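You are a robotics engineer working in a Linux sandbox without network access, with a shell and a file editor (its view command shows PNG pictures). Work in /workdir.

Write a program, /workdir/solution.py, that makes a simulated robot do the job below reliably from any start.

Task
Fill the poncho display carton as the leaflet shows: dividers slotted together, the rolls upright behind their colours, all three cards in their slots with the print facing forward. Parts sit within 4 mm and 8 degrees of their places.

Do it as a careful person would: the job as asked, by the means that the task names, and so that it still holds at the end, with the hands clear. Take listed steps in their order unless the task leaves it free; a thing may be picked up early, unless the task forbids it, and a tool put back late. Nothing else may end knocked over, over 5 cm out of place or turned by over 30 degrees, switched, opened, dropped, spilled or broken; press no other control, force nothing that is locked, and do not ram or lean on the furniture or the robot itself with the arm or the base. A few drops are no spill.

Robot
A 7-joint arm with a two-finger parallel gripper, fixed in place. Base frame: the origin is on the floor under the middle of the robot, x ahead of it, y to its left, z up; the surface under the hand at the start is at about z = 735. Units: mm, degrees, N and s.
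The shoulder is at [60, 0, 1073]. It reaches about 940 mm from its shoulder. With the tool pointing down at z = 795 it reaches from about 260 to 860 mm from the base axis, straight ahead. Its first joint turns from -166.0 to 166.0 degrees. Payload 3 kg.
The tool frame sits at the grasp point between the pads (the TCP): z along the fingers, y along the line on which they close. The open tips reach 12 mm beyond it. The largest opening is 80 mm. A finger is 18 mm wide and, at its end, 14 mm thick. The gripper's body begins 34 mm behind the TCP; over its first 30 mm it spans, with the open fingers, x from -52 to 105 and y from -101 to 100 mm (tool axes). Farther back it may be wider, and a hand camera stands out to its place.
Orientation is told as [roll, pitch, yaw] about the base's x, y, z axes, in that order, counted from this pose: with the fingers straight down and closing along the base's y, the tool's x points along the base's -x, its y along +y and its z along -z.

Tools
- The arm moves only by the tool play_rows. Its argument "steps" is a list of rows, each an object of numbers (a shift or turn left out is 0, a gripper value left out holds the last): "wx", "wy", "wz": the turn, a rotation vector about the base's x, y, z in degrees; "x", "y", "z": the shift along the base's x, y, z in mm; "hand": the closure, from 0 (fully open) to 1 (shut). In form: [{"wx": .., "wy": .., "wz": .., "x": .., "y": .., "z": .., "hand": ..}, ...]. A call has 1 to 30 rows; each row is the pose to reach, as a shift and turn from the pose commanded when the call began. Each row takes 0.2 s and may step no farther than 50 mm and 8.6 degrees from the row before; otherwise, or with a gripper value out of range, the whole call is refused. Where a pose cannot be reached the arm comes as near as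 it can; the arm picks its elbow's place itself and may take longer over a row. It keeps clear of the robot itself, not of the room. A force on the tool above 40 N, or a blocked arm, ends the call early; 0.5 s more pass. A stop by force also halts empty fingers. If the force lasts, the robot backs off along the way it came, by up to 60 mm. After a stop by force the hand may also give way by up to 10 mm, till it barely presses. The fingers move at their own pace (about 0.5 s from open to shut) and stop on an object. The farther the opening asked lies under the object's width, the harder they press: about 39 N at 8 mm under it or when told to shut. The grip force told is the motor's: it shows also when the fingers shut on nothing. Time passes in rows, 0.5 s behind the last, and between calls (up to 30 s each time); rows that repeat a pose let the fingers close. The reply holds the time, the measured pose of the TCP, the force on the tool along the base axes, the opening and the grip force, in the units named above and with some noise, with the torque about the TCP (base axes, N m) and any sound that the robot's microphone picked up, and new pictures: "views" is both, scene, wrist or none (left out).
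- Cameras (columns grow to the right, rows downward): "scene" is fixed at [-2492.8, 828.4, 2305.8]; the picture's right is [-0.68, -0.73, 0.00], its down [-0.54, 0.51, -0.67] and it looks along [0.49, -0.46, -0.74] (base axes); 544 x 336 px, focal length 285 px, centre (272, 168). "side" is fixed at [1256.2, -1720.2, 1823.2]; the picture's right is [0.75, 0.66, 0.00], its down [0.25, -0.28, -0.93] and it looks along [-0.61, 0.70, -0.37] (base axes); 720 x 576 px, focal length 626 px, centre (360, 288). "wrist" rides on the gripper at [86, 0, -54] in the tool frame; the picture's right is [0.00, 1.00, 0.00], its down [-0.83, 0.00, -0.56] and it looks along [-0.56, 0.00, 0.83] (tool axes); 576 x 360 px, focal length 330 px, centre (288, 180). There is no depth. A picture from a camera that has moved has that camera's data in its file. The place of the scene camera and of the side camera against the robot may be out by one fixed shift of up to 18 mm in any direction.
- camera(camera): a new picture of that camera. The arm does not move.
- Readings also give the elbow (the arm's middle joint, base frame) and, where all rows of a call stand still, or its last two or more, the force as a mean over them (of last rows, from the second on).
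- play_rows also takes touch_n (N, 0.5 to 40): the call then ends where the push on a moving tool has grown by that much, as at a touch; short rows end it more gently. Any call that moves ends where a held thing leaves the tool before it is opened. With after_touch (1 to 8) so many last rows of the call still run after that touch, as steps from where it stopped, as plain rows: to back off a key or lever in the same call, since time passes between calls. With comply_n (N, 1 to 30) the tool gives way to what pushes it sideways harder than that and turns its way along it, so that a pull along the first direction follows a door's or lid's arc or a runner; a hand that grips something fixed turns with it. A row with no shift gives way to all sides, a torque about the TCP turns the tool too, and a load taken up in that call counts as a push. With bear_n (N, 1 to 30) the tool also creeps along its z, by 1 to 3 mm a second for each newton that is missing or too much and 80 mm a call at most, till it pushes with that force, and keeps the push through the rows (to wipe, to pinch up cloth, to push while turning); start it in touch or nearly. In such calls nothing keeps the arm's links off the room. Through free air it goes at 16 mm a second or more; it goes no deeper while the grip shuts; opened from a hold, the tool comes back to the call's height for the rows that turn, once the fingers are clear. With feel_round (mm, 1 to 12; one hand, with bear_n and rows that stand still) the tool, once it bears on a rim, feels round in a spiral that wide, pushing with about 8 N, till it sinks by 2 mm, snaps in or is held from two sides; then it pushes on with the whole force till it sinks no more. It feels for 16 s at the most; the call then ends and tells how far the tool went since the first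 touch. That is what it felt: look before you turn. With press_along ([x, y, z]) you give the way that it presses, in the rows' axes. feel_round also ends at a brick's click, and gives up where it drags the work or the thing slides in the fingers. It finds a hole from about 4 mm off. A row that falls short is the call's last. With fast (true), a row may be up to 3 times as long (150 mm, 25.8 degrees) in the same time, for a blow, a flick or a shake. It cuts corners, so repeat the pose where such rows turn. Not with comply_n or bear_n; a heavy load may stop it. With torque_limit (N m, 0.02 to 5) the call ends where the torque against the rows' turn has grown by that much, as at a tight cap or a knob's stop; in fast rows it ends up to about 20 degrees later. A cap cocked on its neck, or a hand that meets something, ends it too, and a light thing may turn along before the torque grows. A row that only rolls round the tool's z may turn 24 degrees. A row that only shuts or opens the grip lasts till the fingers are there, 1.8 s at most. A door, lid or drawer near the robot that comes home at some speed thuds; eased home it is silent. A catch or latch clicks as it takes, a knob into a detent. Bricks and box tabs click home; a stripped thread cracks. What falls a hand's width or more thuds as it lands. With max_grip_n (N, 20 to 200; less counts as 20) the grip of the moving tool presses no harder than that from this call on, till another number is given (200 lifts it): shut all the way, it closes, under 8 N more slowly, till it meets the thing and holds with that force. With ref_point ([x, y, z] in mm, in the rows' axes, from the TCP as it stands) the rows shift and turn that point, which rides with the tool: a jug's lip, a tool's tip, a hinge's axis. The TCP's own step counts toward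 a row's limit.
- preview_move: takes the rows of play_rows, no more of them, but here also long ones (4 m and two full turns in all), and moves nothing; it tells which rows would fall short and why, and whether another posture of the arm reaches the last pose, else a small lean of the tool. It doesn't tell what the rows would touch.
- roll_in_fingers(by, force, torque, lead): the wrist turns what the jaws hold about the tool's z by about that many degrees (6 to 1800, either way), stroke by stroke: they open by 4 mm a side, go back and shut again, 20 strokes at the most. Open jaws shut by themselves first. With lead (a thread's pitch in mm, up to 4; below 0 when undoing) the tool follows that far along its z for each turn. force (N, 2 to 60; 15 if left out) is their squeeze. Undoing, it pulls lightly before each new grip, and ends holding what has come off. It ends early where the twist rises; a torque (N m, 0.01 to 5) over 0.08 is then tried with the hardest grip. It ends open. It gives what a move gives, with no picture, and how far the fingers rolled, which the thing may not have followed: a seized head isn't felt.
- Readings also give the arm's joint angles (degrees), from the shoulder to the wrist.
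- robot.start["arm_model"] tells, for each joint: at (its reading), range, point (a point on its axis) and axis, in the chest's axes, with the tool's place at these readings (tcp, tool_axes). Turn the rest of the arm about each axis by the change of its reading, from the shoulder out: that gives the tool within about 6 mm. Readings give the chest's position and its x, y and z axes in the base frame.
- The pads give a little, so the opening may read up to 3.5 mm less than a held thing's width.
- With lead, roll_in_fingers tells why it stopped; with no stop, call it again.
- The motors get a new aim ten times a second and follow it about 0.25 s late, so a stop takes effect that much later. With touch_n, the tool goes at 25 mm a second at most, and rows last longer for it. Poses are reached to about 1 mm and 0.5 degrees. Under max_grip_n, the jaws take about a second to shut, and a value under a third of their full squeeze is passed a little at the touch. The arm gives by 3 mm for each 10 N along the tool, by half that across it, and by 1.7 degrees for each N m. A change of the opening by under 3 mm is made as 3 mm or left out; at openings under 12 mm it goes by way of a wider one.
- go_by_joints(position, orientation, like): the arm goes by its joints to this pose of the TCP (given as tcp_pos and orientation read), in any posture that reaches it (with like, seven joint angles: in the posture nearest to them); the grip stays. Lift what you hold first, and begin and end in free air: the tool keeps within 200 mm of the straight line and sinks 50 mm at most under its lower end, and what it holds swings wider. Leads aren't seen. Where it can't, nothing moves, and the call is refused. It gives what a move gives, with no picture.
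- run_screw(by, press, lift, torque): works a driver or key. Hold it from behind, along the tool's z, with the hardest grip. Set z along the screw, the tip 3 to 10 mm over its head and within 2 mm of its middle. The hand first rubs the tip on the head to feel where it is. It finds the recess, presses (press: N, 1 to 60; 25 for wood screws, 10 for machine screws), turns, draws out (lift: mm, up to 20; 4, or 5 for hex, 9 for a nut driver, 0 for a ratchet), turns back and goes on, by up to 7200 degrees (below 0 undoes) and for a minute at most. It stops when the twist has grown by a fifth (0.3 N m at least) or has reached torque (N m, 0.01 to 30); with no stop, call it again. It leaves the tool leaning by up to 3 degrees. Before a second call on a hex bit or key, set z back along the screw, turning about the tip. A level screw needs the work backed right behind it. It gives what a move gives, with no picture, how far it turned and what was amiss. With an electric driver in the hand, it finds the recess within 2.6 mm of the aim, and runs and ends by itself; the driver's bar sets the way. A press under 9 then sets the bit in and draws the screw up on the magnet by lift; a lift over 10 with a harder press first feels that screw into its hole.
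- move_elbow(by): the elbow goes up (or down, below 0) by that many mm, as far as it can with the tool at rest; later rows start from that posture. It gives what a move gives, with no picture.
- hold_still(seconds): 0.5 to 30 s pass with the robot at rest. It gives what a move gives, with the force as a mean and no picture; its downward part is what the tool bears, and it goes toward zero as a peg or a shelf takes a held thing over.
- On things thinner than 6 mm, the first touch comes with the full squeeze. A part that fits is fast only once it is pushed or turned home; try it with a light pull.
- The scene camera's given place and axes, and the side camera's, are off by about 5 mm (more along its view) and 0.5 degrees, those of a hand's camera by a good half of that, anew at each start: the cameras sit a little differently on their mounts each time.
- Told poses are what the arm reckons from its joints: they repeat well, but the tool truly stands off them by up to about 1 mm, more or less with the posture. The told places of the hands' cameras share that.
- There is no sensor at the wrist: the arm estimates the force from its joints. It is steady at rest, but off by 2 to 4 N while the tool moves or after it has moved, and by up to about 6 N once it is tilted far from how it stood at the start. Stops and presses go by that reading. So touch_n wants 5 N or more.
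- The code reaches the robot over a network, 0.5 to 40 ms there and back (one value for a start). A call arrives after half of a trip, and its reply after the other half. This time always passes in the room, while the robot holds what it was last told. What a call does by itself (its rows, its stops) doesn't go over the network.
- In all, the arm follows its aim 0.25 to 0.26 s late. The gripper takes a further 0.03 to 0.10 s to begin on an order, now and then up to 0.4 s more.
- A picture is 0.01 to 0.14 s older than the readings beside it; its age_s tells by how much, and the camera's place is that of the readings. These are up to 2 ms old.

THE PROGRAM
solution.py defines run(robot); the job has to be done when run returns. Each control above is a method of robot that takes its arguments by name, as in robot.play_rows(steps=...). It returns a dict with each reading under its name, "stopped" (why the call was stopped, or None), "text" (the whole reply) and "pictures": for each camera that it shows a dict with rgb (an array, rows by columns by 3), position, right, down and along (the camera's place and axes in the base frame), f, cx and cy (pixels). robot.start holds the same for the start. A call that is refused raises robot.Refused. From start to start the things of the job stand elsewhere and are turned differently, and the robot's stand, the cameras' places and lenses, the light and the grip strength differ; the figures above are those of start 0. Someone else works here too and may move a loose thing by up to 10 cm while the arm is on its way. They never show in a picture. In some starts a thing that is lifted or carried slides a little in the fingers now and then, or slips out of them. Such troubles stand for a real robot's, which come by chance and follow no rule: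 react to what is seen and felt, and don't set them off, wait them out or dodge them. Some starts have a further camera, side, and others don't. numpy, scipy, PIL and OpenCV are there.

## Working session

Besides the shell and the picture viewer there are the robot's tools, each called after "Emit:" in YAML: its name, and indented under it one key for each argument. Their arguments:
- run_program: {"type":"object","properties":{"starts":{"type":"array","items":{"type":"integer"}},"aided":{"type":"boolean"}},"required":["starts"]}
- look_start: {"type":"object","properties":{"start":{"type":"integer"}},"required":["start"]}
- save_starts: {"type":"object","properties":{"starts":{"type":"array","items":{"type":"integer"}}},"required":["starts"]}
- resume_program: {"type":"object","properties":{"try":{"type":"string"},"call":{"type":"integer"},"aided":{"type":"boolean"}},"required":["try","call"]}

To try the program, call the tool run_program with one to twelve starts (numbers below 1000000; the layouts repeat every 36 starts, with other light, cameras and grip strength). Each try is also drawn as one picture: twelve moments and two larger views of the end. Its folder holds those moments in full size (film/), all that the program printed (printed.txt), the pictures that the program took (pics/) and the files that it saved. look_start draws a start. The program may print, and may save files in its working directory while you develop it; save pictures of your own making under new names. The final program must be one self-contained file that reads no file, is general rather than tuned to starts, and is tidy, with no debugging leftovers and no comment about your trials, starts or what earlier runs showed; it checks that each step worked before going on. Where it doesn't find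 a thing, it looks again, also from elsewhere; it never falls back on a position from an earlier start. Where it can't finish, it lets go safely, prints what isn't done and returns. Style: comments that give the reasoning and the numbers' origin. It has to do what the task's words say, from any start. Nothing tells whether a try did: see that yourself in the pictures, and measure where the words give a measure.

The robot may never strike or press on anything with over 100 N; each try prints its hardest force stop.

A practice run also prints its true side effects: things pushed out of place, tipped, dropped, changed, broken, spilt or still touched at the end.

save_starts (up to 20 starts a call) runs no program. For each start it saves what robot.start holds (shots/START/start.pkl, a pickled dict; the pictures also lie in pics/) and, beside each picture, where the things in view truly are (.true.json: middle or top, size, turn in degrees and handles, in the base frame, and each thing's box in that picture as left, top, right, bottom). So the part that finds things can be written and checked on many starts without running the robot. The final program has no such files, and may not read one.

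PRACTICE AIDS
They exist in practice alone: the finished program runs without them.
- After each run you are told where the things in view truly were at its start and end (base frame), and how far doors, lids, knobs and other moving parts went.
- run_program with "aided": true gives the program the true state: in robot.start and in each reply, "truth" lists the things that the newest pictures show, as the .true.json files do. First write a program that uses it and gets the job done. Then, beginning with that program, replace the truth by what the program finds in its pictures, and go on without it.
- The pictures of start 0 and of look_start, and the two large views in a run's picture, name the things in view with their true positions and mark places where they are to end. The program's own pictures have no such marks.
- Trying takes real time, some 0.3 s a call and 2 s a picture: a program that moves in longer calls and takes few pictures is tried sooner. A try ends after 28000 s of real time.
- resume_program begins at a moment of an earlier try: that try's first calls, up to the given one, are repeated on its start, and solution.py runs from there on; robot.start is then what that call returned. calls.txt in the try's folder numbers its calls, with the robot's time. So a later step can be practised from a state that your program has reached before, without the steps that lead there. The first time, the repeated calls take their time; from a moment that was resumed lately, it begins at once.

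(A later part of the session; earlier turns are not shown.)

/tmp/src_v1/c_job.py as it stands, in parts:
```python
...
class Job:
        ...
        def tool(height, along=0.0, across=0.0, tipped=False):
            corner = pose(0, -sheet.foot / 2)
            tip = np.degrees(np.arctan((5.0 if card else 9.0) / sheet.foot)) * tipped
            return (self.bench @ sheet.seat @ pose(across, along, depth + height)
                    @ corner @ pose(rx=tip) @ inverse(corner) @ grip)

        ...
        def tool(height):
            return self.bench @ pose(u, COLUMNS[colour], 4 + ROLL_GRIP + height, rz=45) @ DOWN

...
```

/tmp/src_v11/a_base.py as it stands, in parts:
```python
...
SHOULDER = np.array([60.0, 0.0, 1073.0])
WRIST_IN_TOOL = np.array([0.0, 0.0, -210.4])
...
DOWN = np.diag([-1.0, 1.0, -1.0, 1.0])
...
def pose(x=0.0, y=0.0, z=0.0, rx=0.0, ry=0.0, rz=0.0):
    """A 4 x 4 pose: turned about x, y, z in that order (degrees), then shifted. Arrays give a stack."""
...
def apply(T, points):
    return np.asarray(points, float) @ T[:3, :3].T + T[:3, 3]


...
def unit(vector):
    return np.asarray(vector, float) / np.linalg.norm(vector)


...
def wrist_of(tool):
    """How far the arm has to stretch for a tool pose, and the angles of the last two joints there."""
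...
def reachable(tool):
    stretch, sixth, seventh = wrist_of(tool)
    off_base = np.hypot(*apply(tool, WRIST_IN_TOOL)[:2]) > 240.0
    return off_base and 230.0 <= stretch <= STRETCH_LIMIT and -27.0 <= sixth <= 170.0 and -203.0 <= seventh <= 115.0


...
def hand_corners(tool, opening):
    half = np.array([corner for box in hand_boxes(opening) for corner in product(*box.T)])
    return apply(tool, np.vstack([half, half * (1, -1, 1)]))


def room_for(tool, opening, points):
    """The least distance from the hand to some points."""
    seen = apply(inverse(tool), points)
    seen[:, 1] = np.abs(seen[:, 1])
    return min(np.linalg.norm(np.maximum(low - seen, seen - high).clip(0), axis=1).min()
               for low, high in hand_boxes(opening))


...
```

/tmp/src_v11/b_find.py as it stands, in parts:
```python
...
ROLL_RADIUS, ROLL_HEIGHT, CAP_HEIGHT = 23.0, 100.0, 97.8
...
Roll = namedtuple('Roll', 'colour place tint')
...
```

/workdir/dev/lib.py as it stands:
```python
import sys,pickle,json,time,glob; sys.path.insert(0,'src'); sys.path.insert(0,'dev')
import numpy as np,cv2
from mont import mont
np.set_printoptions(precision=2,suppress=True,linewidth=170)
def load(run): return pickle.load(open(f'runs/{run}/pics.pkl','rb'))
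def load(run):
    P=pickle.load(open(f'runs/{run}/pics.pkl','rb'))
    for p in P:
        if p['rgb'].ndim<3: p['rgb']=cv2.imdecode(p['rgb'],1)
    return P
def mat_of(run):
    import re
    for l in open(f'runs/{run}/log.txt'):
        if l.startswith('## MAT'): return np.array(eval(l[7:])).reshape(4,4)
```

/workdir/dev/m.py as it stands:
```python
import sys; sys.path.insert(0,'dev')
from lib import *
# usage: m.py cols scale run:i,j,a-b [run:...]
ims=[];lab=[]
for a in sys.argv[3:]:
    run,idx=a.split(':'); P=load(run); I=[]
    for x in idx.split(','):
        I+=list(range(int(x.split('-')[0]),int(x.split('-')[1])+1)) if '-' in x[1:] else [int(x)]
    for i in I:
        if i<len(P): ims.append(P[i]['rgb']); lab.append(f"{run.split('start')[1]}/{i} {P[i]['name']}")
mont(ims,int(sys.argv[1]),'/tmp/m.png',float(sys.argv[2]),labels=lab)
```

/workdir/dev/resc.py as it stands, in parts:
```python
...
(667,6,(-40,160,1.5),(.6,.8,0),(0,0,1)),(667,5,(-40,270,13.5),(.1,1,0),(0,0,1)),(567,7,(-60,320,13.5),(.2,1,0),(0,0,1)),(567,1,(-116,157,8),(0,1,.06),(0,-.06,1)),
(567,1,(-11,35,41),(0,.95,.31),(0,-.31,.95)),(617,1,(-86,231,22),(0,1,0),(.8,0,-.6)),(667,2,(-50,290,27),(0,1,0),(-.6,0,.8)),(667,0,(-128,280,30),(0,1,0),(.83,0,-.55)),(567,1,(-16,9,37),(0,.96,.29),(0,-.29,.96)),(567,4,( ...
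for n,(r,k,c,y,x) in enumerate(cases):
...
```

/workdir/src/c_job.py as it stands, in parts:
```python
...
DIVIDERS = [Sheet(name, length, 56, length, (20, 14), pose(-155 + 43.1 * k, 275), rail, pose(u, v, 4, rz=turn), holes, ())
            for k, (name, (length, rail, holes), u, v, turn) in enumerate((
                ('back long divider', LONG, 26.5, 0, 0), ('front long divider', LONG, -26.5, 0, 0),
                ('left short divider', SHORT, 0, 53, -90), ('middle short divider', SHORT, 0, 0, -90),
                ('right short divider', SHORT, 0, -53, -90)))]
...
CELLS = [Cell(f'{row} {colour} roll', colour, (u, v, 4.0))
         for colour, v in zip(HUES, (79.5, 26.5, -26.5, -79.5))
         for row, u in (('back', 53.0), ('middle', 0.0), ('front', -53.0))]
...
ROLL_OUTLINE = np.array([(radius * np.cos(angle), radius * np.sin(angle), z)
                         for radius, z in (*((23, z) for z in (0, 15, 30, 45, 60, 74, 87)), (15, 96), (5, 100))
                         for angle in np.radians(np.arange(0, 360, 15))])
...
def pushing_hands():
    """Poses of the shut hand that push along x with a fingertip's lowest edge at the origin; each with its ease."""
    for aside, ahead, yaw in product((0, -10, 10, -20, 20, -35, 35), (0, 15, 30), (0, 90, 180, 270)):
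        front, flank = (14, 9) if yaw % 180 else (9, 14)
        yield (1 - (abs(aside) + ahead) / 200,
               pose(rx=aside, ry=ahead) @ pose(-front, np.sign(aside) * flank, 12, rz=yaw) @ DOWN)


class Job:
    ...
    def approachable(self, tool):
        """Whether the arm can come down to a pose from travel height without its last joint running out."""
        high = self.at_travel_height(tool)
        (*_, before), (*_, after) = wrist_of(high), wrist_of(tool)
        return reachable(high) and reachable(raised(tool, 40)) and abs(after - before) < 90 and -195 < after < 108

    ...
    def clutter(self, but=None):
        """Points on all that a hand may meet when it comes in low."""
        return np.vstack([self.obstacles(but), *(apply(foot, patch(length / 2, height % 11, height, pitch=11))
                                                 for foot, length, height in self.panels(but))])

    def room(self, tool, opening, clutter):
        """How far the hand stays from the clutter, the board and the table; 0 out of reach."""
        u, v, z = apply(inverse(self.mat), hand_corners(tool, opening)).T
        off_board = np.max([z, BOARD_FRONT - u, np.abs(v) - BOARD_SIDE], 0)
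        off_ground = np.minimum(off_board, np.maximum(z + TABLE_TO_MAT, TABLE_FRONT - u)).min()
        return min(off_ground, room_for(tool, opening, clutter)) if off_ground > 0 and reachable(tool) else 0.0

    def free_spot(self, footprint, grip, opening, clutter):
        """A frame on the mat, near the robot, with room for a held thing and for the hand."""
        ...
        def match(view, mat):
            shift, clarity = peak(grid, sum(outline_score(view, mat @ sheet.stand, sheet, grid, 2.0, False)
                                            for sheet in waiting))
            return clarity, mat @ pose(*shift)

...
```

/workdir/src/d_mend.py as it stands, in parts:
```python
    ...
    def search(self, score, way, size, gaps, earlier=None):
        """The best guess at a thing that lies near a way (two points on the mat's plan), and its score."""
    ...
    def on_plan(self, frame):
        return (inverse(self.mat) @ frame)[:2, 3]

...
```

View /tmp/m.png

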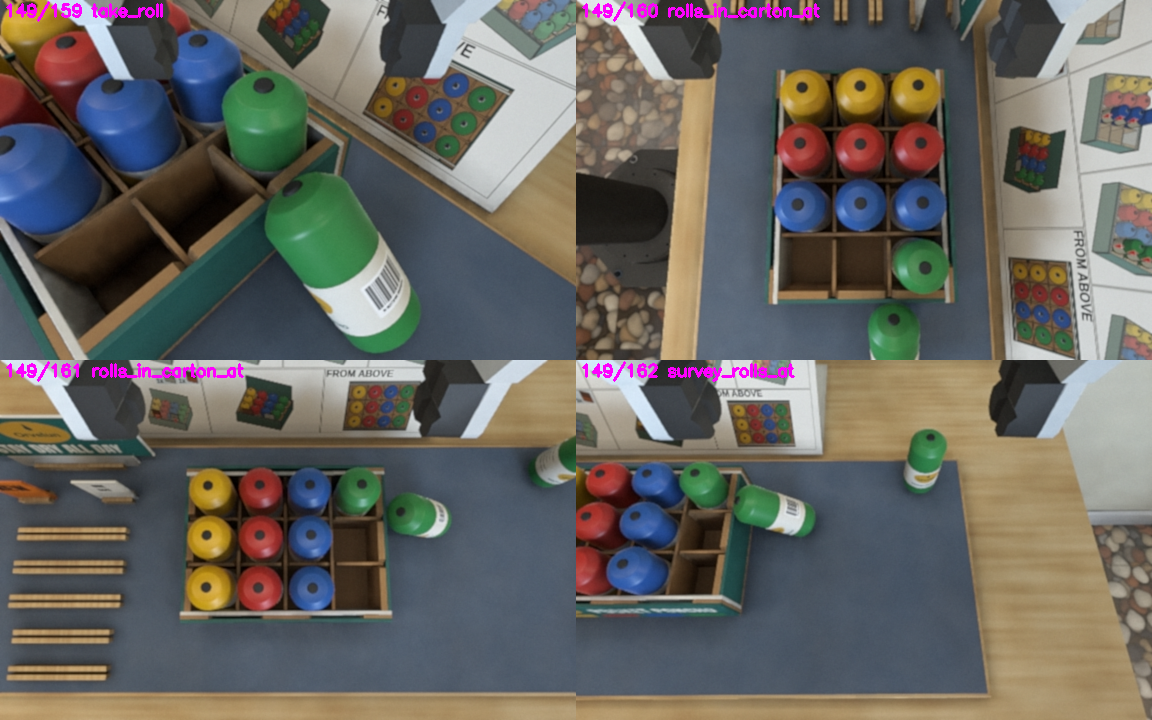

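```bash
cd /workdir; grep MAT runs/032_start152/log.txt runs/032_start149/log.txt | cut -c1-250; cat > /tmp/t.py <<'EOF'
import sys,time; sys.path.insert(0,'dev')
from lib import *
exec(''.join(open('src/'+f).read() for f in ('a_base.py','b_find.py','b2_fallen.py','c_job.py','d_mend.py')))
def log(*a): pass
M=pose(rz=45)@pose(667,0,746)
for turn in range(-180,180,30):
  for way in (-1,1):
    out=[]
    for z in (260,140,113,78):
        T=M@pose(-120,150,0,rz=turn)@pose(z=z,ry=way*45)@DOWN
        out.append((np.round(wrist_of(T)), reachable(T)))
    print(turn,way,(T[:3,2]@M[:3,:3]).round(2),*out)
EOF
python3 /tmp/t.py | sed 's/np\.//g; s/array//g'; cat dev/kin.py | head -40
```

```text
runs/032_start152/log.txt:## MAT [0.7079738294625809, -0.706238668437299, 0.0, 470.3545732259217, 0.7062386684372993, 0.7079738294625809, 0.0, 470.0497623732203, 0.0, 0.0, 1.0, 746.6819216218383, 0.0, 0.0, 0.0, 1.0]
runs/032_start149/log.txt:## MAT [0.7075771548449176, -0.7066360944231277, 0.0, 471.4298670903774, 0.7066360944231277, 0.7075771548449177, 0.0, 470.41415637624056, 0.0, 0.0, 0.9999999999999998, 747.4691033134973, 0.0, 0.0, 0.0, 1.0]
-180 -1 [-0.71 -0.   -0.71] (([ 632.,  108., -155.]), True_) (([ 617.,   95., -159.]), True_) (([ 617.,   92., -159.]), True_) (([ 618.,   89., -160.]), True_)
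-180 1 [ 0.71  0.   -0.71] (([ 338.,   -9., -148.]), True_) (([ 348.,  -27., -139.]), False_) (([ 355.,  -30., -137.]), False_) (([ 367.,  -34., -133.]), False_)
-150 -1 [-0.61 -0.35 -0.71] (([ 641.,  111., -191.]), True_) (([ 625.,   98., -190.]), True_) (([ 625.,   95., -189.]), True_) (([ 626.,   92., -189.]), True_)
-150 1 [ 0.61  0.35 -0.71] (([ 331.,  -15., -195.]), True_) (([ 344.,  -34., -199.]), False_) (([ 353.,  -38., -201.]), False_) (([ 367.,  -42., -203.]), False_)
-120 -1 [-0.35 -0.61 -0.71] (([ 606.,   98., -225.]), False_) (([ 593.,   86., -218.]), False_) (([ 593.,   84., -217.]), False_) (([ 595.,   81., -216.]), False_)
-120 1 [ 0.35  0.61 -0.71] (([360.,   5., 126.]), False_) (([363., -10., 116.]), False_) (([369., -13., 113.]), True_) (([379., -16., 109.]), True_)
-90 -1 [ 0.   -0.71 -0.71] (([539.,  75., 110.]), True_) (([529.,  64., 118.]), False_) (([530.,  62., 120.]), False_) (([533.,  59., 122.]), False_)
-90 1 [-0.    0.71 -0.71] (([425.,  35., 100.]), True_) (([421.,  23.,  90.]), True_) (([424.,  21.,  88.]), True_) (([430.,  18.,  85.]), True_)
-60 -1 [ 0.35 -0.61 -0.71] (([457.,  47.,  89.]), True_) (([450.,  35.,  98.]), True_) (([453.,  33., 100.]), True_) (([458.,  30., 102.]), True_)
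-60 1 [-0.35  0.61 -0.71] (([508.,  64.,  79.]), True_) (([499.,  53.,  70.]), True_) (([500.,  51.,  68.]), True_) (([504.,  49.,  66.]), True_)
-30 -1 [ 0.61 -0.35 -0.71] (([382.,  16.,  65.]), True_) (([381.,   3.,  75.]), True_) (([386.,   0.,  78.]), True_) (([394.,  -3.,  81.]), True_)
-30 1 [-0.61  0.35 -0.71] (([583.,  90.,  55.]), True_) (([571.,  78.,  48.]), True_) (([571.,  76.,  47.]), True_) (([574.,  73.,  45.]), True_)
0 -1 [ 0.71  0.   -0.71] (([338.,  -9.,  32.]), True_) (([348., -27.,  41.]), False_) (([355., -30.,  43.]), False_) (([367., -34.,  47.]), False_)
0 1 [-0.71 -0.   -0.71] (([632., 108.,  25.]), True_) (([617.,  95.,  21.]), True_) (([617.,  92.,  21.]), True_) (([618.,  89.,  20.]), True_)
30 -1 [ 0.61  0.35 -0.71] (([331., -15., -15.]), True_) (([344., -34., -19.]), False_) (([353., -38., -21.]), False_) (([367., -42., -23.]), False_)
30 1 [-0.61 -0.35 -0.71] (([641., 111., -11.]), True_) (([625.,  98., -10.]), True_) (([625.,  95.,  -9.]), True_) (([626.,  92.,  -9.]), True_)
60 -1 [ 0.35  0.61 -0.71] (([360.,   5., -54.]), True_) (([363., -10., -64.]), True_) (([369., -13., -67.]), True_) (([379., -16., -71.]), True_)
60 1 [-0.35 -0.61 -0.71] (([606.,  98., -45.]), True_) (([593.,  86., -38.]), True_) (([593.,  84., -37.]), True_) (([595.,  81., -36.]), True_)
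90 -1 [ 0.    0.71 -0.71] (([425.,  35., -80.]), True_) (([421.,  23., -90.]), True_) (([424.,  21., -92.]), True_) (([430.,  18., -95.]), True_)
90 1 [-0.   -0.71 -0.71] (([539.,  75., -70.]), True_) (([529.,  64., -62.]), True_) (([530.,  62., -60.]), True_) (([533.,  59., -58.]), True_)
120 -1 [-0.35  0.61 -0.71] (([ 508.,   64., -101.]), True_) (([ 499.,   53., -110.]), True_) (([ 500.,   51., -112.]), True_) (([ 504.,   49., -114.]), True_)
120 1 [ 0.35 -0.61 -0.71] (([457.,  47., -91.]), True_) (([450.,  35., -82.]), True_) (([453.,  33., -80.]), True_) (([458.,  30., -78.]), True_)
150 -1 [-0.61  0.35 -0.71] (([ 583.,   90., -125.]), True_) (([ 571.,   78., -132.]), True_) (([ 571.,   76., -133.]), True_) (([ 574.,   73., -135.]), True_)
150 1 [ 0.61 -0.35 -0.71] (([ 382.,   16., -115.]), True_) (([ 381.,    3., -105.]), True_) (([ 386.,    0., -102.]), True_) (([394.,  -3., -99.]), True_)
import sys; sys.path.insert(0,'dev')
from base import *
class Kin:
    def __init__(s,start):
        m=start['arm_model']; s.at=np.array(m['at']); s.lim=np.array(m['range'],float)
        s.pt=np.array(m['point'])+start['chest position']; s.ax=np.array(m['axis'],float); s.ax/=np.linalg.norm(s.ax,axis=1)[:,None]
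        s.tcp=np.array(m['tcp'])+start['chest position']; s.R=np.array(m['tool_axes']).T
    def fk(s,q):
        R=np.eye(3); t=np.zeros(3); P=[];A=[]
        for a,p,d in zip(s.ax,s.pt,np.radians(q-s.at)):
            P.append(R@p+t); A.append(R@a)
            r=cv2.Rodrigues(a*d)[0]; t=t+R@(p-r@p); R=R@r
        p=R@s.tcp+t; P=np.array(P);A=np.array(A)
        return p,R@s.R,np.vstack([np.cross(A,p-P).T,200*A.T]),P
    def ik(s,p,R,q0=None,q3=0.,margin=3):
        az=np.degrees(np.arctan2(p[1],p[0]-60))
        if q0 is None:
            yaw=Oof(R)[2]; q7=(az-yaw+45+180)%360-180-45
            q0=np.array([az,20,q3,100,0,60,q7])
        q=np.array(q0,float)
        for i in range(100):
            a,Ra,J,_=s.fk(q); e=np.r_[p-a,200*cv2.Rodrigues(R@Ra.T)[0].ravel()]
            if np.abs(e).max()<.05: return q
            w=np.array([1,1,.05,1,1,1,1]); Jw=J*w
            d=np.degrees(w*(Jw.T@np.linalg.solve(Jw@Jw.T+25*np.eye(6),e))); d*=min(1,15/np.abs(d).max())
            q=np.clip(q+d,s.lim[:,0]+margin,s.lim[:,1]-margin)
        return None
if __name__=='__main__':
    d=pickle.load(open('shots/0/start.pkl','rb')); K=Kin(d)
    for p in pickle.load(open('runs/005_start0/pics.pkl','rb'))[::2]:
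        a,R,_,_=K.fk(p['q']); print(a-p['tcp'],Rot.from_matrix(R@Rof(p['ori']).T).as_rotvec(degrees=True))
    for z in (800,835,870,900,950,1000,1100):
        o=[]
        for pitch in (0,-10,-20,-30,-45,10,20,34):
            for r in range(1100,500,-5):
                q=K.ik(np.array([r+60,0,z]),Rof([0,pitch,0]))
                if q is not None and q[3]>33: break
            o.append(r)
        for roll in (0,10,20,30,45):
            for r in range(1100,500,-5):
```

```bash
cd /workdir; cat > /tmp/t.py <<'EOF'
import sys,time,glob,re; sys.path.insert(0,'dev')
from lib import *
exec(''.join(open('src/'+f).read() for f in ('a_base.py',)))
def swing(tool):
    w=unit(apply(tool,WRIST_IN_TOOL)-SHOULDER); side=unit(np.cross(w,(0,0,1))); down=np.cross(w,side)
    return np.degrees(np.arctan2(tool[:3,2]@side,tool[:3,2]@down))
M=pose(rz=45)@pose(667,0,746)
for z in (260,140,113,78):
    T=M@pose(-120,150,0,rz=-30)@pose(z=z,ry=-45)@DOWN; print(z,swing(T),np.round(wrist_of(T)))
rows=[]
for d in sorted(glob.glob('runs/03[0-2]_*')):
    try: P=pickle.load(open(d+'/pics.pkl','rb'))
    except Exception: continue
    L={int(l.split()[0]):l for l in open(d+'/log.txt') if re.match(r'\d+ t=',l)}
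    for p in P:
        if 'who' in p and re.search('pick_up|raise_roll|rescue|push',p['who']) and p['call'] in L:
            rows.append((round(swing(p['tool'])),float(re.search(r'q3=([-\d.]+)',L[p['call']])[1]),*np.round(wrist_of(p['tool'])),d[5:],p['call']))
rows.sort(key=lambda r:-abs(r[0]))
for r in rows[:40:2]: print(*r)
print(len(rows))
EOF
python3 /tmp/t.py; grep -c "short of its aim" runs/03*/log.txt runs/029*/log.txt | grep -v ":0"
```

```text
260 40.686640375043325 [382.  16.  65.]
140 43.375986544558074 [381.   3.  75.]
113 44.29469888530153 [386.   0.  78.]
78 45.65228522726855 [394.  -3.  81.]
109 8.3 389.0 14.0 54.0 032_start148 753
97 3.7 347.0 -12.0 42.0 032_start152 1086
82 30.6 305.0 -25.0 27.0 032_start150 1044
-74 -35.2 378.0 30.0 -98.0 031_start140 697
73 20.0 379.0 -13.0 27.0 032_start151 939
72 18.6 386.0 29.0 -154.0 032_start146 619
68 24.3 416.0 -18.0 16.0 032_start146 758
67 -46.5 655.0 37.0 -64.0 032_start149 1394
65 -19.8 667.0 109.0 -66.0 031_start140 633
65 3.9 305.0 -23.0 18.0 032_start150 733
62 -35.5 699.0 57.0 -66.0 032_start148 853
62 -36.3 698.0 56.0 -66.0 032_start149 1201
62 -34.7 705.0 62.0 -66.0 032_start149 1660
60 -35.8 697.0 55.0 -66.0 032_start149 1506
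60 4.4 304.0 -18.0 20.0 032_start150 986
59 -33.9 708.0 59.0 -68.0 032_start149 1429
57 22.1 388.0 8.0 -153.0 032_start147 300
57 4.8 255.0 -19.0 4.0 032_start150 742
56 13.6 392.0 -12.0 3.0 031_start143 1002
54 -37.9 703.0 59.0 -60.0 032_start149 1619
241
runs/031_start144/log.txt:2
runs/032_start149/log.txt:1
runs/032_start152/log.txt:1grep: runs/029*/log.txt: No such file or directory
```

```bash
cd /workdir; sed -i 's/(715,7,(-1.3,164.4,.85),(0.02,-1,0),(-.03,0,-1))\]/(715,7,(-1.3,164.4,1.5),(0.02,-1,0),(0,0,-1)),(667,7,(-3,151,1.5),(0,-1,0),(0,0,1)),(667,7,(-28,163,1.5),(.1,-1,0),(0,0,1)),(567,7,(-28,163,1.5),(.1,-1,0),(0,0,1)),(667,7,(30,151,1.5),(0,-1,0),(0,0,1)),(667,7,(60,165,1.5),(0,-1,0),(0,0,1))]/' dev/resc.py; python3 dev/resc.py 28 29 30 31 32 33; sed -i 's/product((0, -10, 10, -20, 20, -35, 35), (0, 15, 30)/product((0, -10, 10, -20, 20, -35, 35, -50, 50), (0, 15, 30)/' src/c_job.py;  python3 dev/resc.py 28 29 30 31 32 33
```

```text
28 715 NEW card (-1,164,1°) >-55,0> (-48,157,14°) >-57,0> (-92,149,32°) >-55,-15> (-141,136,32°) >-28,48> (-166,178,34°) >-15,8> (-177,181,38°) RISK >-22,-22> (-196,167,32°) GRIP w55 o56 g-18,61 b81 z[ 0.56 -0.13 -0.82] cost -32 16
29 667 NEW card (-3,151,0°) >-30,0> (-23,145,12°) >-32,9> (-38,144,29°) RISK STUCK 15
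30 667 NEW card (-28,163,6°) >-56,0> (-67,152,30°) >-56,0> (-117,154,27°) >-55,-15> (-165,141,28°) >-8,30> (-174,161,38°) RISK >-22,22> (-192,179,39°) GRIP w55 o36 g-28,8 b48 z[ 0.57 -0.06 -0.82] cost 84 18
31 567 NEW card (-28,163,6°) >-56,-0> (-67,152,30°) >-56,0> (-117,154,27°) >-57,0> (-167,155,25°) >-8,30> (-173,179,25°) RISK >-22,22> (-192,190,36°) GRIP w55 o56 g-18,-2 b41 z[ 0.52 -0.24 -0.82] cost 57 18
32 667 NEW card (30,151,0°) >-30,0> (10,145,12°) >-18,0> (1,142,18°) RISK STUCK 16
33 667 NEW card (60,165,0°) >-16,-9> (50,159,1°) >-29,-8> (29,148,8°) >-18,0> (19,145,14°) >-18,0> (10,142,20°) RISK STUCK 26
28 715 NEW card (-1,164,1°) >-55,0> (-48,157,14°) >-57,0> (-92,149,32°) >-55,-15> (-141,136,32°) >-28,48> (-166,178,34°) >-15,8> (-177,181,38°) RISK >-22,-22> (-196,167,32°) GRIP w55 o56 g-18,61 b81 z[ 0.56 -0.13 -0.82] cost -32 16
29 667 NEW card (-3,151,0°) >-30,0> (-23,145,12°) >-32,9> (-38,144,29°) RISK STUCK 15
30 667 NEW card (-28,163,6°) >-56,0> (-67,152,30°) >-56,0> (-117,154,27°) >-55,-15> (-165,141,28°) >-8,30> (-174,161,38°) RISK >-22,22> (-192,179,39°) GRIP w55 o36 g-28,8 b48 z[ 0.57 -0.06 -0.82] cost 84 17
31 567 NEW card (-28,163,6°) >-56,-0> (-67,152,30°) >-56,0> (-117,154,27°) >-57,0> (-167,155,25°) >-8,30> (-173,179,25°) RISK >-22,22> (-192,190,36°) GRIP w55 o56 g-18,-2 b41 z[ 0.52 -0.24 -0.82] cost 57 17
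32 667 NEW card (30,151,0°) >-30,0> (10,145,12°) >-18,0> (1,142,18°) RISK STUCK 16
33 667 NEW card (60,165,0°) >-16,-9> (50,159,1°) >-29,-8> (29,148,8°) >-18,0> (19,145,14°) >-18,0> (10,142,20°) RISK STUCK 25
```

```bash
cd /workdir; grep -il "drag" dev/*.py /tmp/src_v*/*.py runs/*/log.txt runs/*/solution.py 2>/dev/null | head; ls runs/020* runs/032_start146 | head -40; ls /tmp/src_v* -d
```

```text
dev/x_exp2.py
runs/016_start100/log.txt
runs/016_start101/log.txt
runs/016_start104/log.txt
runs/016_start107/log.txt
runs/016_start100/solution.py
runs/016_start101/solution.py
runs/016_start104/solution.py
runs/016_start107/solution.py
runs/020_start120:
calls.txt
film.png
log.txt
printed.txt
solution.py

runs/020_start121:
calls.txt
film.png
log.txt
pics.pkl
printed.txt
solution.py

runs/020_start122:
calls.txt
film.png
log.txt
pics.pkl
printed.txt
solution.py

runs/020_start123:
calls.txt
film.png
log.txt
pics.pkl
printed.txt
solution.py

runs/020_start124:
calls.txt
film.png
log.txt
printed.txt
solution.py

runs/020_start125:
calls.txt
/tmp/src_v1
/tmp/src_v10
/tmp/src_v11
/tmp/src_v2
/tmp/src_v5
/tmp/src_v6
/tmp/src_v7
/tmp/src_v8
/tmp/src_v9
/tmp/src_v9b
```

```bash
cd /workdir; cat dev/x_exp2.py; grep -i "## .*drag" runs/016_start10*/log.txt | head -20; grep -i drag runs/016_start100/log.txt | head -20 | cut -c1-220
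```

```text
def views_round(self, place):
    self.arm.set_jaws(80)
    views = []
    for yaw, pitch in ((-80, 0), (0, 0), (0, 30), (90, 0), (180, 0)):
        tool = next((T for T in (self.at_travel_height(looking_at(place, heading(self.mat) + yaw + d, 380, pitch)) for d in (0, -20, 20, -40, 40)) if reachable(T)), None)
        if tool is not None:
            self.go(tool); views.append(self.arm.look())
    return views


def locate(self, sheet, place, half):
    views = views_round(self, place)
    rng = np.random.default_rng(0)
    g = scatter(rng, np.r_[place[:2], self.mat[2, 3]], half, np.array([sheet.length, sheet.height]), 60000)
    G, S = climb(sheet_score(views, sheet, np.array([apply(self.mat @ o.stand, (0, 0, 28)) for o in DIVIDERS if o is not sheet])), g, rng)
    A = axes_of(G[:1])[0]
    T = pose(*G[0, :3]); T[:3, :3] = np.c_[A[2], A[0], A[1]]
    if T[2, 0] < 0: T = T @ pose(rz=180)
    if T[:3, 2] @ self.mat[:3, 0] > 0: T = T @ pose(rx=180)
    log('LOC', apply(inverse(self.mat), G[0, :3]), G[0, 3:] - [0, 0, heading(self.mat)], S[0])
    return T @ pose(z=-sheet.height / 2)


def do(self):
    arm = self.arm
    seed = int(self.arm.robot.start['pictures']['wrist']['rgb'].sum())
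    self.calibrate(); self.find_mat()
    log('MAT', list(map(float, self.mat.ravel())))
    M = self.mat
    for u, v, yaw, a, opening in ((-160, 60, 0, 0, 80), (-165, 60, 0, 20, 80), (-165, 60, 0, 35, 80), (-165, 60, 0, 45, 80), (-165, 60, 0, 55, 80), (-140, 120, 90, 35, 80), (-140, 120, 90, 45, 80), (-140, 120, 90, 30, 20), (-200, 60, 0, 30, 80)):
        if yaw and seed % 2: continue
        arm.set_jaws(opening)
        if a == 0:
            F = M @ pose(u, v); tool = lambda h: raised(F @ pose(z=12) @ DOWN, h)
        else:
            F = M @ pose(u, v, rz=yaw) @ pose(ry=-a); tool = lambda h: raised(F @ pose(x=opening / 2, z=12) @ pose(rz=90) @ DOWN, h)
        if not reachable(tool(0)): log('unreach', a); continue
        self.go(tool(60)); arm.move(tool(35)); arm.move(tool(-16), step=2, touch_n=7)
        log('GEOM', u, yaw, a, opening, (arm.tool - tool(0))[2, 3], difference(tool(0), arm.tool)[1], arm.reply['joint angles'])
        arm.move(tool(60))
    sheet = DIVIDERS[0]
    grip, side = self.take_sheet(sheet, self.see_sheet(sheet, M @ sheet.stand, 25))
    at = M @ pose(-165, 20)
    self.go(raised(at @ grip, 30)); arm.move(raised(at @ grip, -12), step=3, touch_n=9)
    arm.set_jaws(14)
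    arm.move(at @ pose(z=8) @ grip, at @ pose(22, 0, 12) @ grip, at @ pose(30, 0, 40) @ grip, step=4)
    foot = locate(self, sheet, apply(M, (-135, 20, 0)), 40)
    # drag
    goal = M @ pose(-200 + sheet.height, 20, 1.5) @ pose(ry=-90)
    press = pose(1.5 + 12, 0, sheet.height / 2 - 8) @ pose(ry=90) @ DOWN
    flat = lambda T: pose(*T[:3, 3], rz=np.degrees(np.arctan2(-T[1, 2], -T[0, 2]))) @ pose(ry=-90)
    arm.set_jaws(60)
    start, end = flat(foot) @ press, goal @ press
    self.go(raised(start, 20)); arm.move(raised(start, -6), step=3, touch_n=6)
    log('PRESS', (arm.tool - start)[2, 3])
    end[2, 3] = arm.aim[2, 3]
    arm.move(end, step=5, bear_n=5); arm.aim = arm.tool
    log('DRAGGED', difference(end, arm.tool))
    arm.look()
    arm.move(raised(arm.aim, 30), step=10)
    foot = locate(self, sheet, apply(M, (-160, 20, 0)), 40)
    foot = flat(foot); foot[2, 3] = M[2, 3] + 1.5
    psi = (55, 60, 50)[seed % 3]
    log('PSI', psi)
    def hand(phi, psi, bite, opening):
        return foot @ pose(ry=phi) @ pose(-1.5, 0, sheet.height, ry=psi - phi) @ pose(x=opening / 2, z=12 - bite) @ pose(rz=90) @ DOWN
    out = foot[:3, 2]
    back = pose(*(6 * out)) @ hand(0, psi, 3, 80)
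    self.go(raised(back, 25)); arm.move(raised(back, -8), step=2, touch_n=6)
    dz = (arm.tool - back)[2, 3] + 0.4
    bite = 3 - dz / np.sin(np.radians(psi))
    log('BITE', dz, bite)
    inn = pose(*(-3 * out))
    arm.move(raised(back, dz), inn @ hand(0, psi, bite, 80), step=2); arm.look()
    arm.move(*[inn @ hand(phi, psi, bite, 80) for phi in range(5, 26, 5)], step=3); arm.look()
    arm.move(*[inn @ hand(phi, max(phi, psi), bite, 80) for phi in range(30, 66, 5)], step=3); arm.look()
    arm.move(inn @ hand(65, 65, 28, 80), step=4); arm.look()
    for opening in range(70, 9, -10):
        arm.move(inn @ hand(65, 65, 28, opening), opening=opening)
    arm.move(inn @ hand(65, 65, 28, 3)); arm.look()
    log('GRASP', arm.grasp(3, 40)); arm.look()
    grip = inverse(inn @ foot @ pose(ry=65)) @ hand(65, 65, 28, 3)
    self.move(raised(arm.aim, 30))
    g2 = self.level_on_mat(sheet, grip)
    self.go(raised(M @ sheet.stand @ g2, 30)); arm.move(raised(M @ sheet.stand @ g2, -3), step=3, touch_n=8)
    log('STAND', (arm.tool - M @ sheet.stand @ g2)[2, 3])
    self.let_go(14)
    self.see_sheet(sheet, M @ sheet.stand, 25)
Job.do = do
runs/016_start100/log.txt:## DRAGGED (array([-0.08,  0.69, -3.5 ]), array([ 0.07, -0.07,  0.05]))
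runs/016_start101/log.txt:## DRAGGED (array([ 0.47,  0.27, -3.  ]), array([0.07, 0.07, 0.09]))
runs/016_start104/log.txt:## DRAGGED (array([ 1.35,  0.24, -3.7 ]), array([ 0. , -0.4,  0.1]))
runs/016_start107/log.txt:## DRAGGED (array([-0.79, -0.09, -2.8 ]), array([ 0.14, -0.14, -0.21]))
## DRAGGED (array([-0.08,  0.69, -3.5 ]), array([ 0.07, -0.07,  0.05]))
```

```bash
cd /workdir; for s in 100 101 104 107; do grep -E "## (LOC|PRESS|DRAGGED)" runs/016_start$s/log.txt; grep -B2 "## DRAGGED" runs/016_start$s/log.txt | head -2 | cut -c1-200; echo; done
```

```text
## LOC [-134.54   21.3     1.79] [-1.07  0.59 89.94] 0.33
## PRESS 1.32
## DRAGGED (array([-0.08,  0.69, -3.5 ]), array([ 0.07, -0.07,  0.05]))
## LOC [-134.17   20.89    0.88] [ 2.03  0.17 90.15] 0.37
## PRESS 1.32
109 t=214.3  {'bear_n': 5} p=[-163.07   20.59   13.63] F=[0.5, 1.3, 2.1] w=60.1 g=0.0 q3=4.9

## LOC [-135.13   19.03    1.37] [-2.15 -0.14 90.08] 0.35
## PRESS 1.58
## DRAGGED (array([ 0.47,  0.27, -3.  ]), array([0.07, 0.07, 0.09]))
## LOC [-133.96   19.41    0.81] [ 2.86  0.04 90.16] 0.35
## PRESS 1.58
109 t=207.5  {'bear_n': 5} p=[-162.82   20.16   14.5 ] F=[0.4, 0.7, -0.4] w=59.8 g=0.1 q3=1.8

## LOC [-134.39   20.61    1.3 ] [  1.61  -0.68 269.79] 0.37
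## PRESS 2.20
## DRAGGED (array([ 1.35,  0.24, -3.7 ]), array([ 0. , -0.4,  0.1]))
## LOC [-151.44   -7.17    1.87] [  0.53  -0.07 270.27] 0.52
## PRESS 2.20
93 t=176.3  {'bear_n': 5} p=[-161.38   20.36   14.09] F=[2.5, -2.6, 3.4] w=60.1 g=0.1 q3=2.0

## LOC [-134.35   19.75    1.74] [-2.3   0.48 89.93] 0.38
## PRESS 1.38
## DRAGGED (array([-0.79, -0.09, -2.8 ]), array([ 0.14, -0.14, -0.21]))
## LOC [-132.99   19.45    0.89] [ -1.57  -0.08 270.21] 0.36
## PRESS 1.38
93 t=174.1  {'bear_n': 5} p=[-164.14   20.44   14.94] F=[0.2, 1.2, -0.5] w=59.8 g=0.1 q3=1.2
```

```bash
cd /workdir; sed -i 's/, -35, 35, -50, 50)/, -35, 35)/' src/c_job.py; grep -E "## (FOUND|rolls|cells|placed|MAT|roll )" runs/032_start148/log.txt | sed -n 1,40p | cut -c1-150; python3 dev/m.py 2 1 032_start148:96,98
```

```text
## rolls 12 filled 0
## MAT [0.7071678633108625, -0.7070456937853095, 0.0, 470.8247874285402, 0.7070456937853095, 0.7071678633108627, 0.0, 469.4689667176628, 0.0, 0.0, 1.0
## roll yellow 0 [-0.55 -0.31  0.  ]
## placed yellow True -0.06
## roll yellow 0 [-0.07 -0.51  0.  ]
## placed yellow True -0.26
## roll yellow 0 [-0.16 -0.1   0.  ]
## placed yellow True -0.16
## roll red 0 [-0.2 -0.1  0. ]
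## placed red False -0.16
## roll red 0 [ 0.06 -0.43  0.  ]
## placed red True -0.16
## roll red 0 [-0.05 -0.06  0.  ]
## cells 5
## cells 5
## rolls 6 filled 5
## rolls 6 filled 5
## rolls 6 filled 5
## FOUND [-31.18 -14.08  81.52] [-0.66  0.75  0.01] [-0.72 -0.64  0.27] 0.32
## FOUND [-30.79 -13.3   83.23] [-0.64  0.76  0.05] [ 0.73  0.63 -0.26] 0.40
## roll blue 0 [-0.08  0.03  0.  ]
## placed blue True 0.24
## roll green 0 [-0.05 -0.07  0.  ]
## placed green True 0.34
## roll green 0 [0.37 0.15 0.  ]
## placed green True 0.24
## cells 8
## cells 8
## rolls 3 filled 8
## rolls 3 filled 8
## rolls 3 filled 8
## FOUND [-30.48 -14.6   81.07] [-0.64  0.76 -0.06] [0.29 0.32 0.9 ] 0.30
## FOUND [-31.06 -13.32  82.52] [-0.64  0.77  0.06] [-0.64 -0.48 -0.6 ] 0.36
## FOUND [ -7.72 225.03  13.26] [ 0.96 -0.28  0.03] [ 0.03  0.   -1.  ] 0.68
## FOUND [ -7.63 224.94  13.74] [ 0.96 -0.27 -0.01] [-0.01 -0.   -1.  ] 0.72
## FOUND [-37.11 226.05  13.39] [ 0.97 -0.26 -0.01] [ 0.   -0.01  1.  ] 0.75
## FOUND [-78.76 241.26  12.93] [-0.84  0.53  0.01] [0.04 0.04 1.  ] 0.68
## FOUND [-115.34  211.92   13.12] [-0.63  0.78  0.03] [-0.02  0.03 -1.  ] 0.77
## FOUND [-138.1   184.55    1.55] [-0.72  0.69  0.01] [ 0.01 -0.    1.  ] 0.88
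## FOUND [-142.43  183.17    1.42] [ 0.68 -0.73  0.02] [ 0.01 -0.02 -1.  ] 0.88
```

View /tmp/m.png

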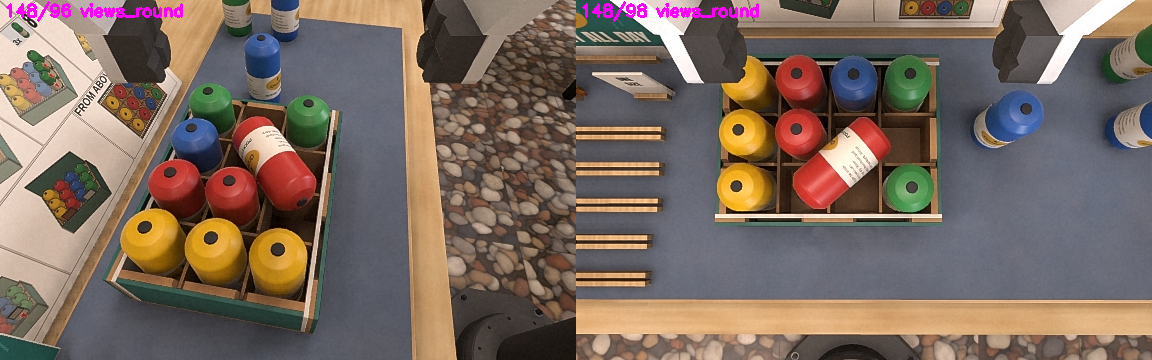

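```bash
cd /workdir; cat > /tmp/t.py <<'EOF'
import sys,time; sys.path.insert(0,'dev')
from lib import *
exec(''.join(open('src/'+f).read() for f in ('a_base.py','b_find.py','b2_fallen.py','c_job.py','d_mend.py')))
def log(*a): print(*a)
M=pose(rz=45)@pose(667,0,746)
J=Job.__new__(Job); J.mat=J.carton=M; J.travel=260; J.tried=[]; J.done=[o.name for o in DIVIDERS+CELLS[:5]]
J.rolls=[Roll('red',apply(M,(u,v,0)),0) for u,v in ((103,-354),(21,-354),(-61,-272),(21,-190),(21,-272),(103,-190))]
z=unit((-.64,.76,.05)); x=unit(np.cross(z,(.01,.02,1))); T=pose(-31,-13,83); T[:3,:3]=np.c_[x,np.cross(z,x),z]; foot=M@T@pose(z=-50)
J.fallen=[foot]; clutter=J.clutter(foot)
for lean in (45,65,90,110,130):
  for opening in (62,54):
    for height in (78,48,30,14):
      for way in (-1,1):
        grip = pose(z=height, ry=way * lean) @ DOWN
        tools = [tool for tool in foot @ pose(rz=np.arange(0, 360, 10)) @ grip if abs(tool[2, 1]) < 0.4 and tool[2, 2] < -0.5 and J.approachable(tool)]
        rooms=[J.room(t,opening,clutter) for t in tools]
        if max(rooms,default=0)>0.5:
            rest = pose(z=ROLL_RADIUS, ry=-90 * way) @ pose(z=-ROLL_HEIGHT / 2)
            try: s=J.on_plan(J.free_spot(apply(rest, ROLL_OUTLINE), rest @ grip, 60, clutter))
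            except Trouble: s=None
            print(lean,opening,height,way,len(tools),max(rooms),room_for(grip, 50, ROLL_OUTLINE),apply(rest, hand_corners(grip, 60))[:, 2].min(),s)
EOF
python3 /tmp/t.py
```

```text
90 62 14 -1 5 7.971950498364725 2.0 10.999999999999993 None
90 62 14 1 5 7.971950498364725 2.0 10.999999999999993 None
90 54 14 -1 5 7.971950498364725 2.0 10.999999999999993 None
90 54 14 1 5 7.971950498364725 2.0 10.999999999999993 None
110 62 14 -1 5 6.595909941377344 2.0 8.645507260638071 [ -95. -175.]
110 62 14 1 5 6.803689020620595 2.0 8.645507260638071 None
110 54 30 -1 5 0.9607097386275427 2.0 8.645507260638075 None
110 54 30 1 5 0.9607097386275427 2.0 8.645507260638075 None
110 54 14 -1 5 6.595909941377344 2.0 8.645507260638071 [ -95. -175.]
110 54 14 1 5 7.353380999318095 2.0 8.645507260638071 None
130 62 14 1 5 5.474879066989352 2.0 8.022378195393403 None
130 54 14 1 5 6.347344997247367 2.0 8.022378195393403 None
```

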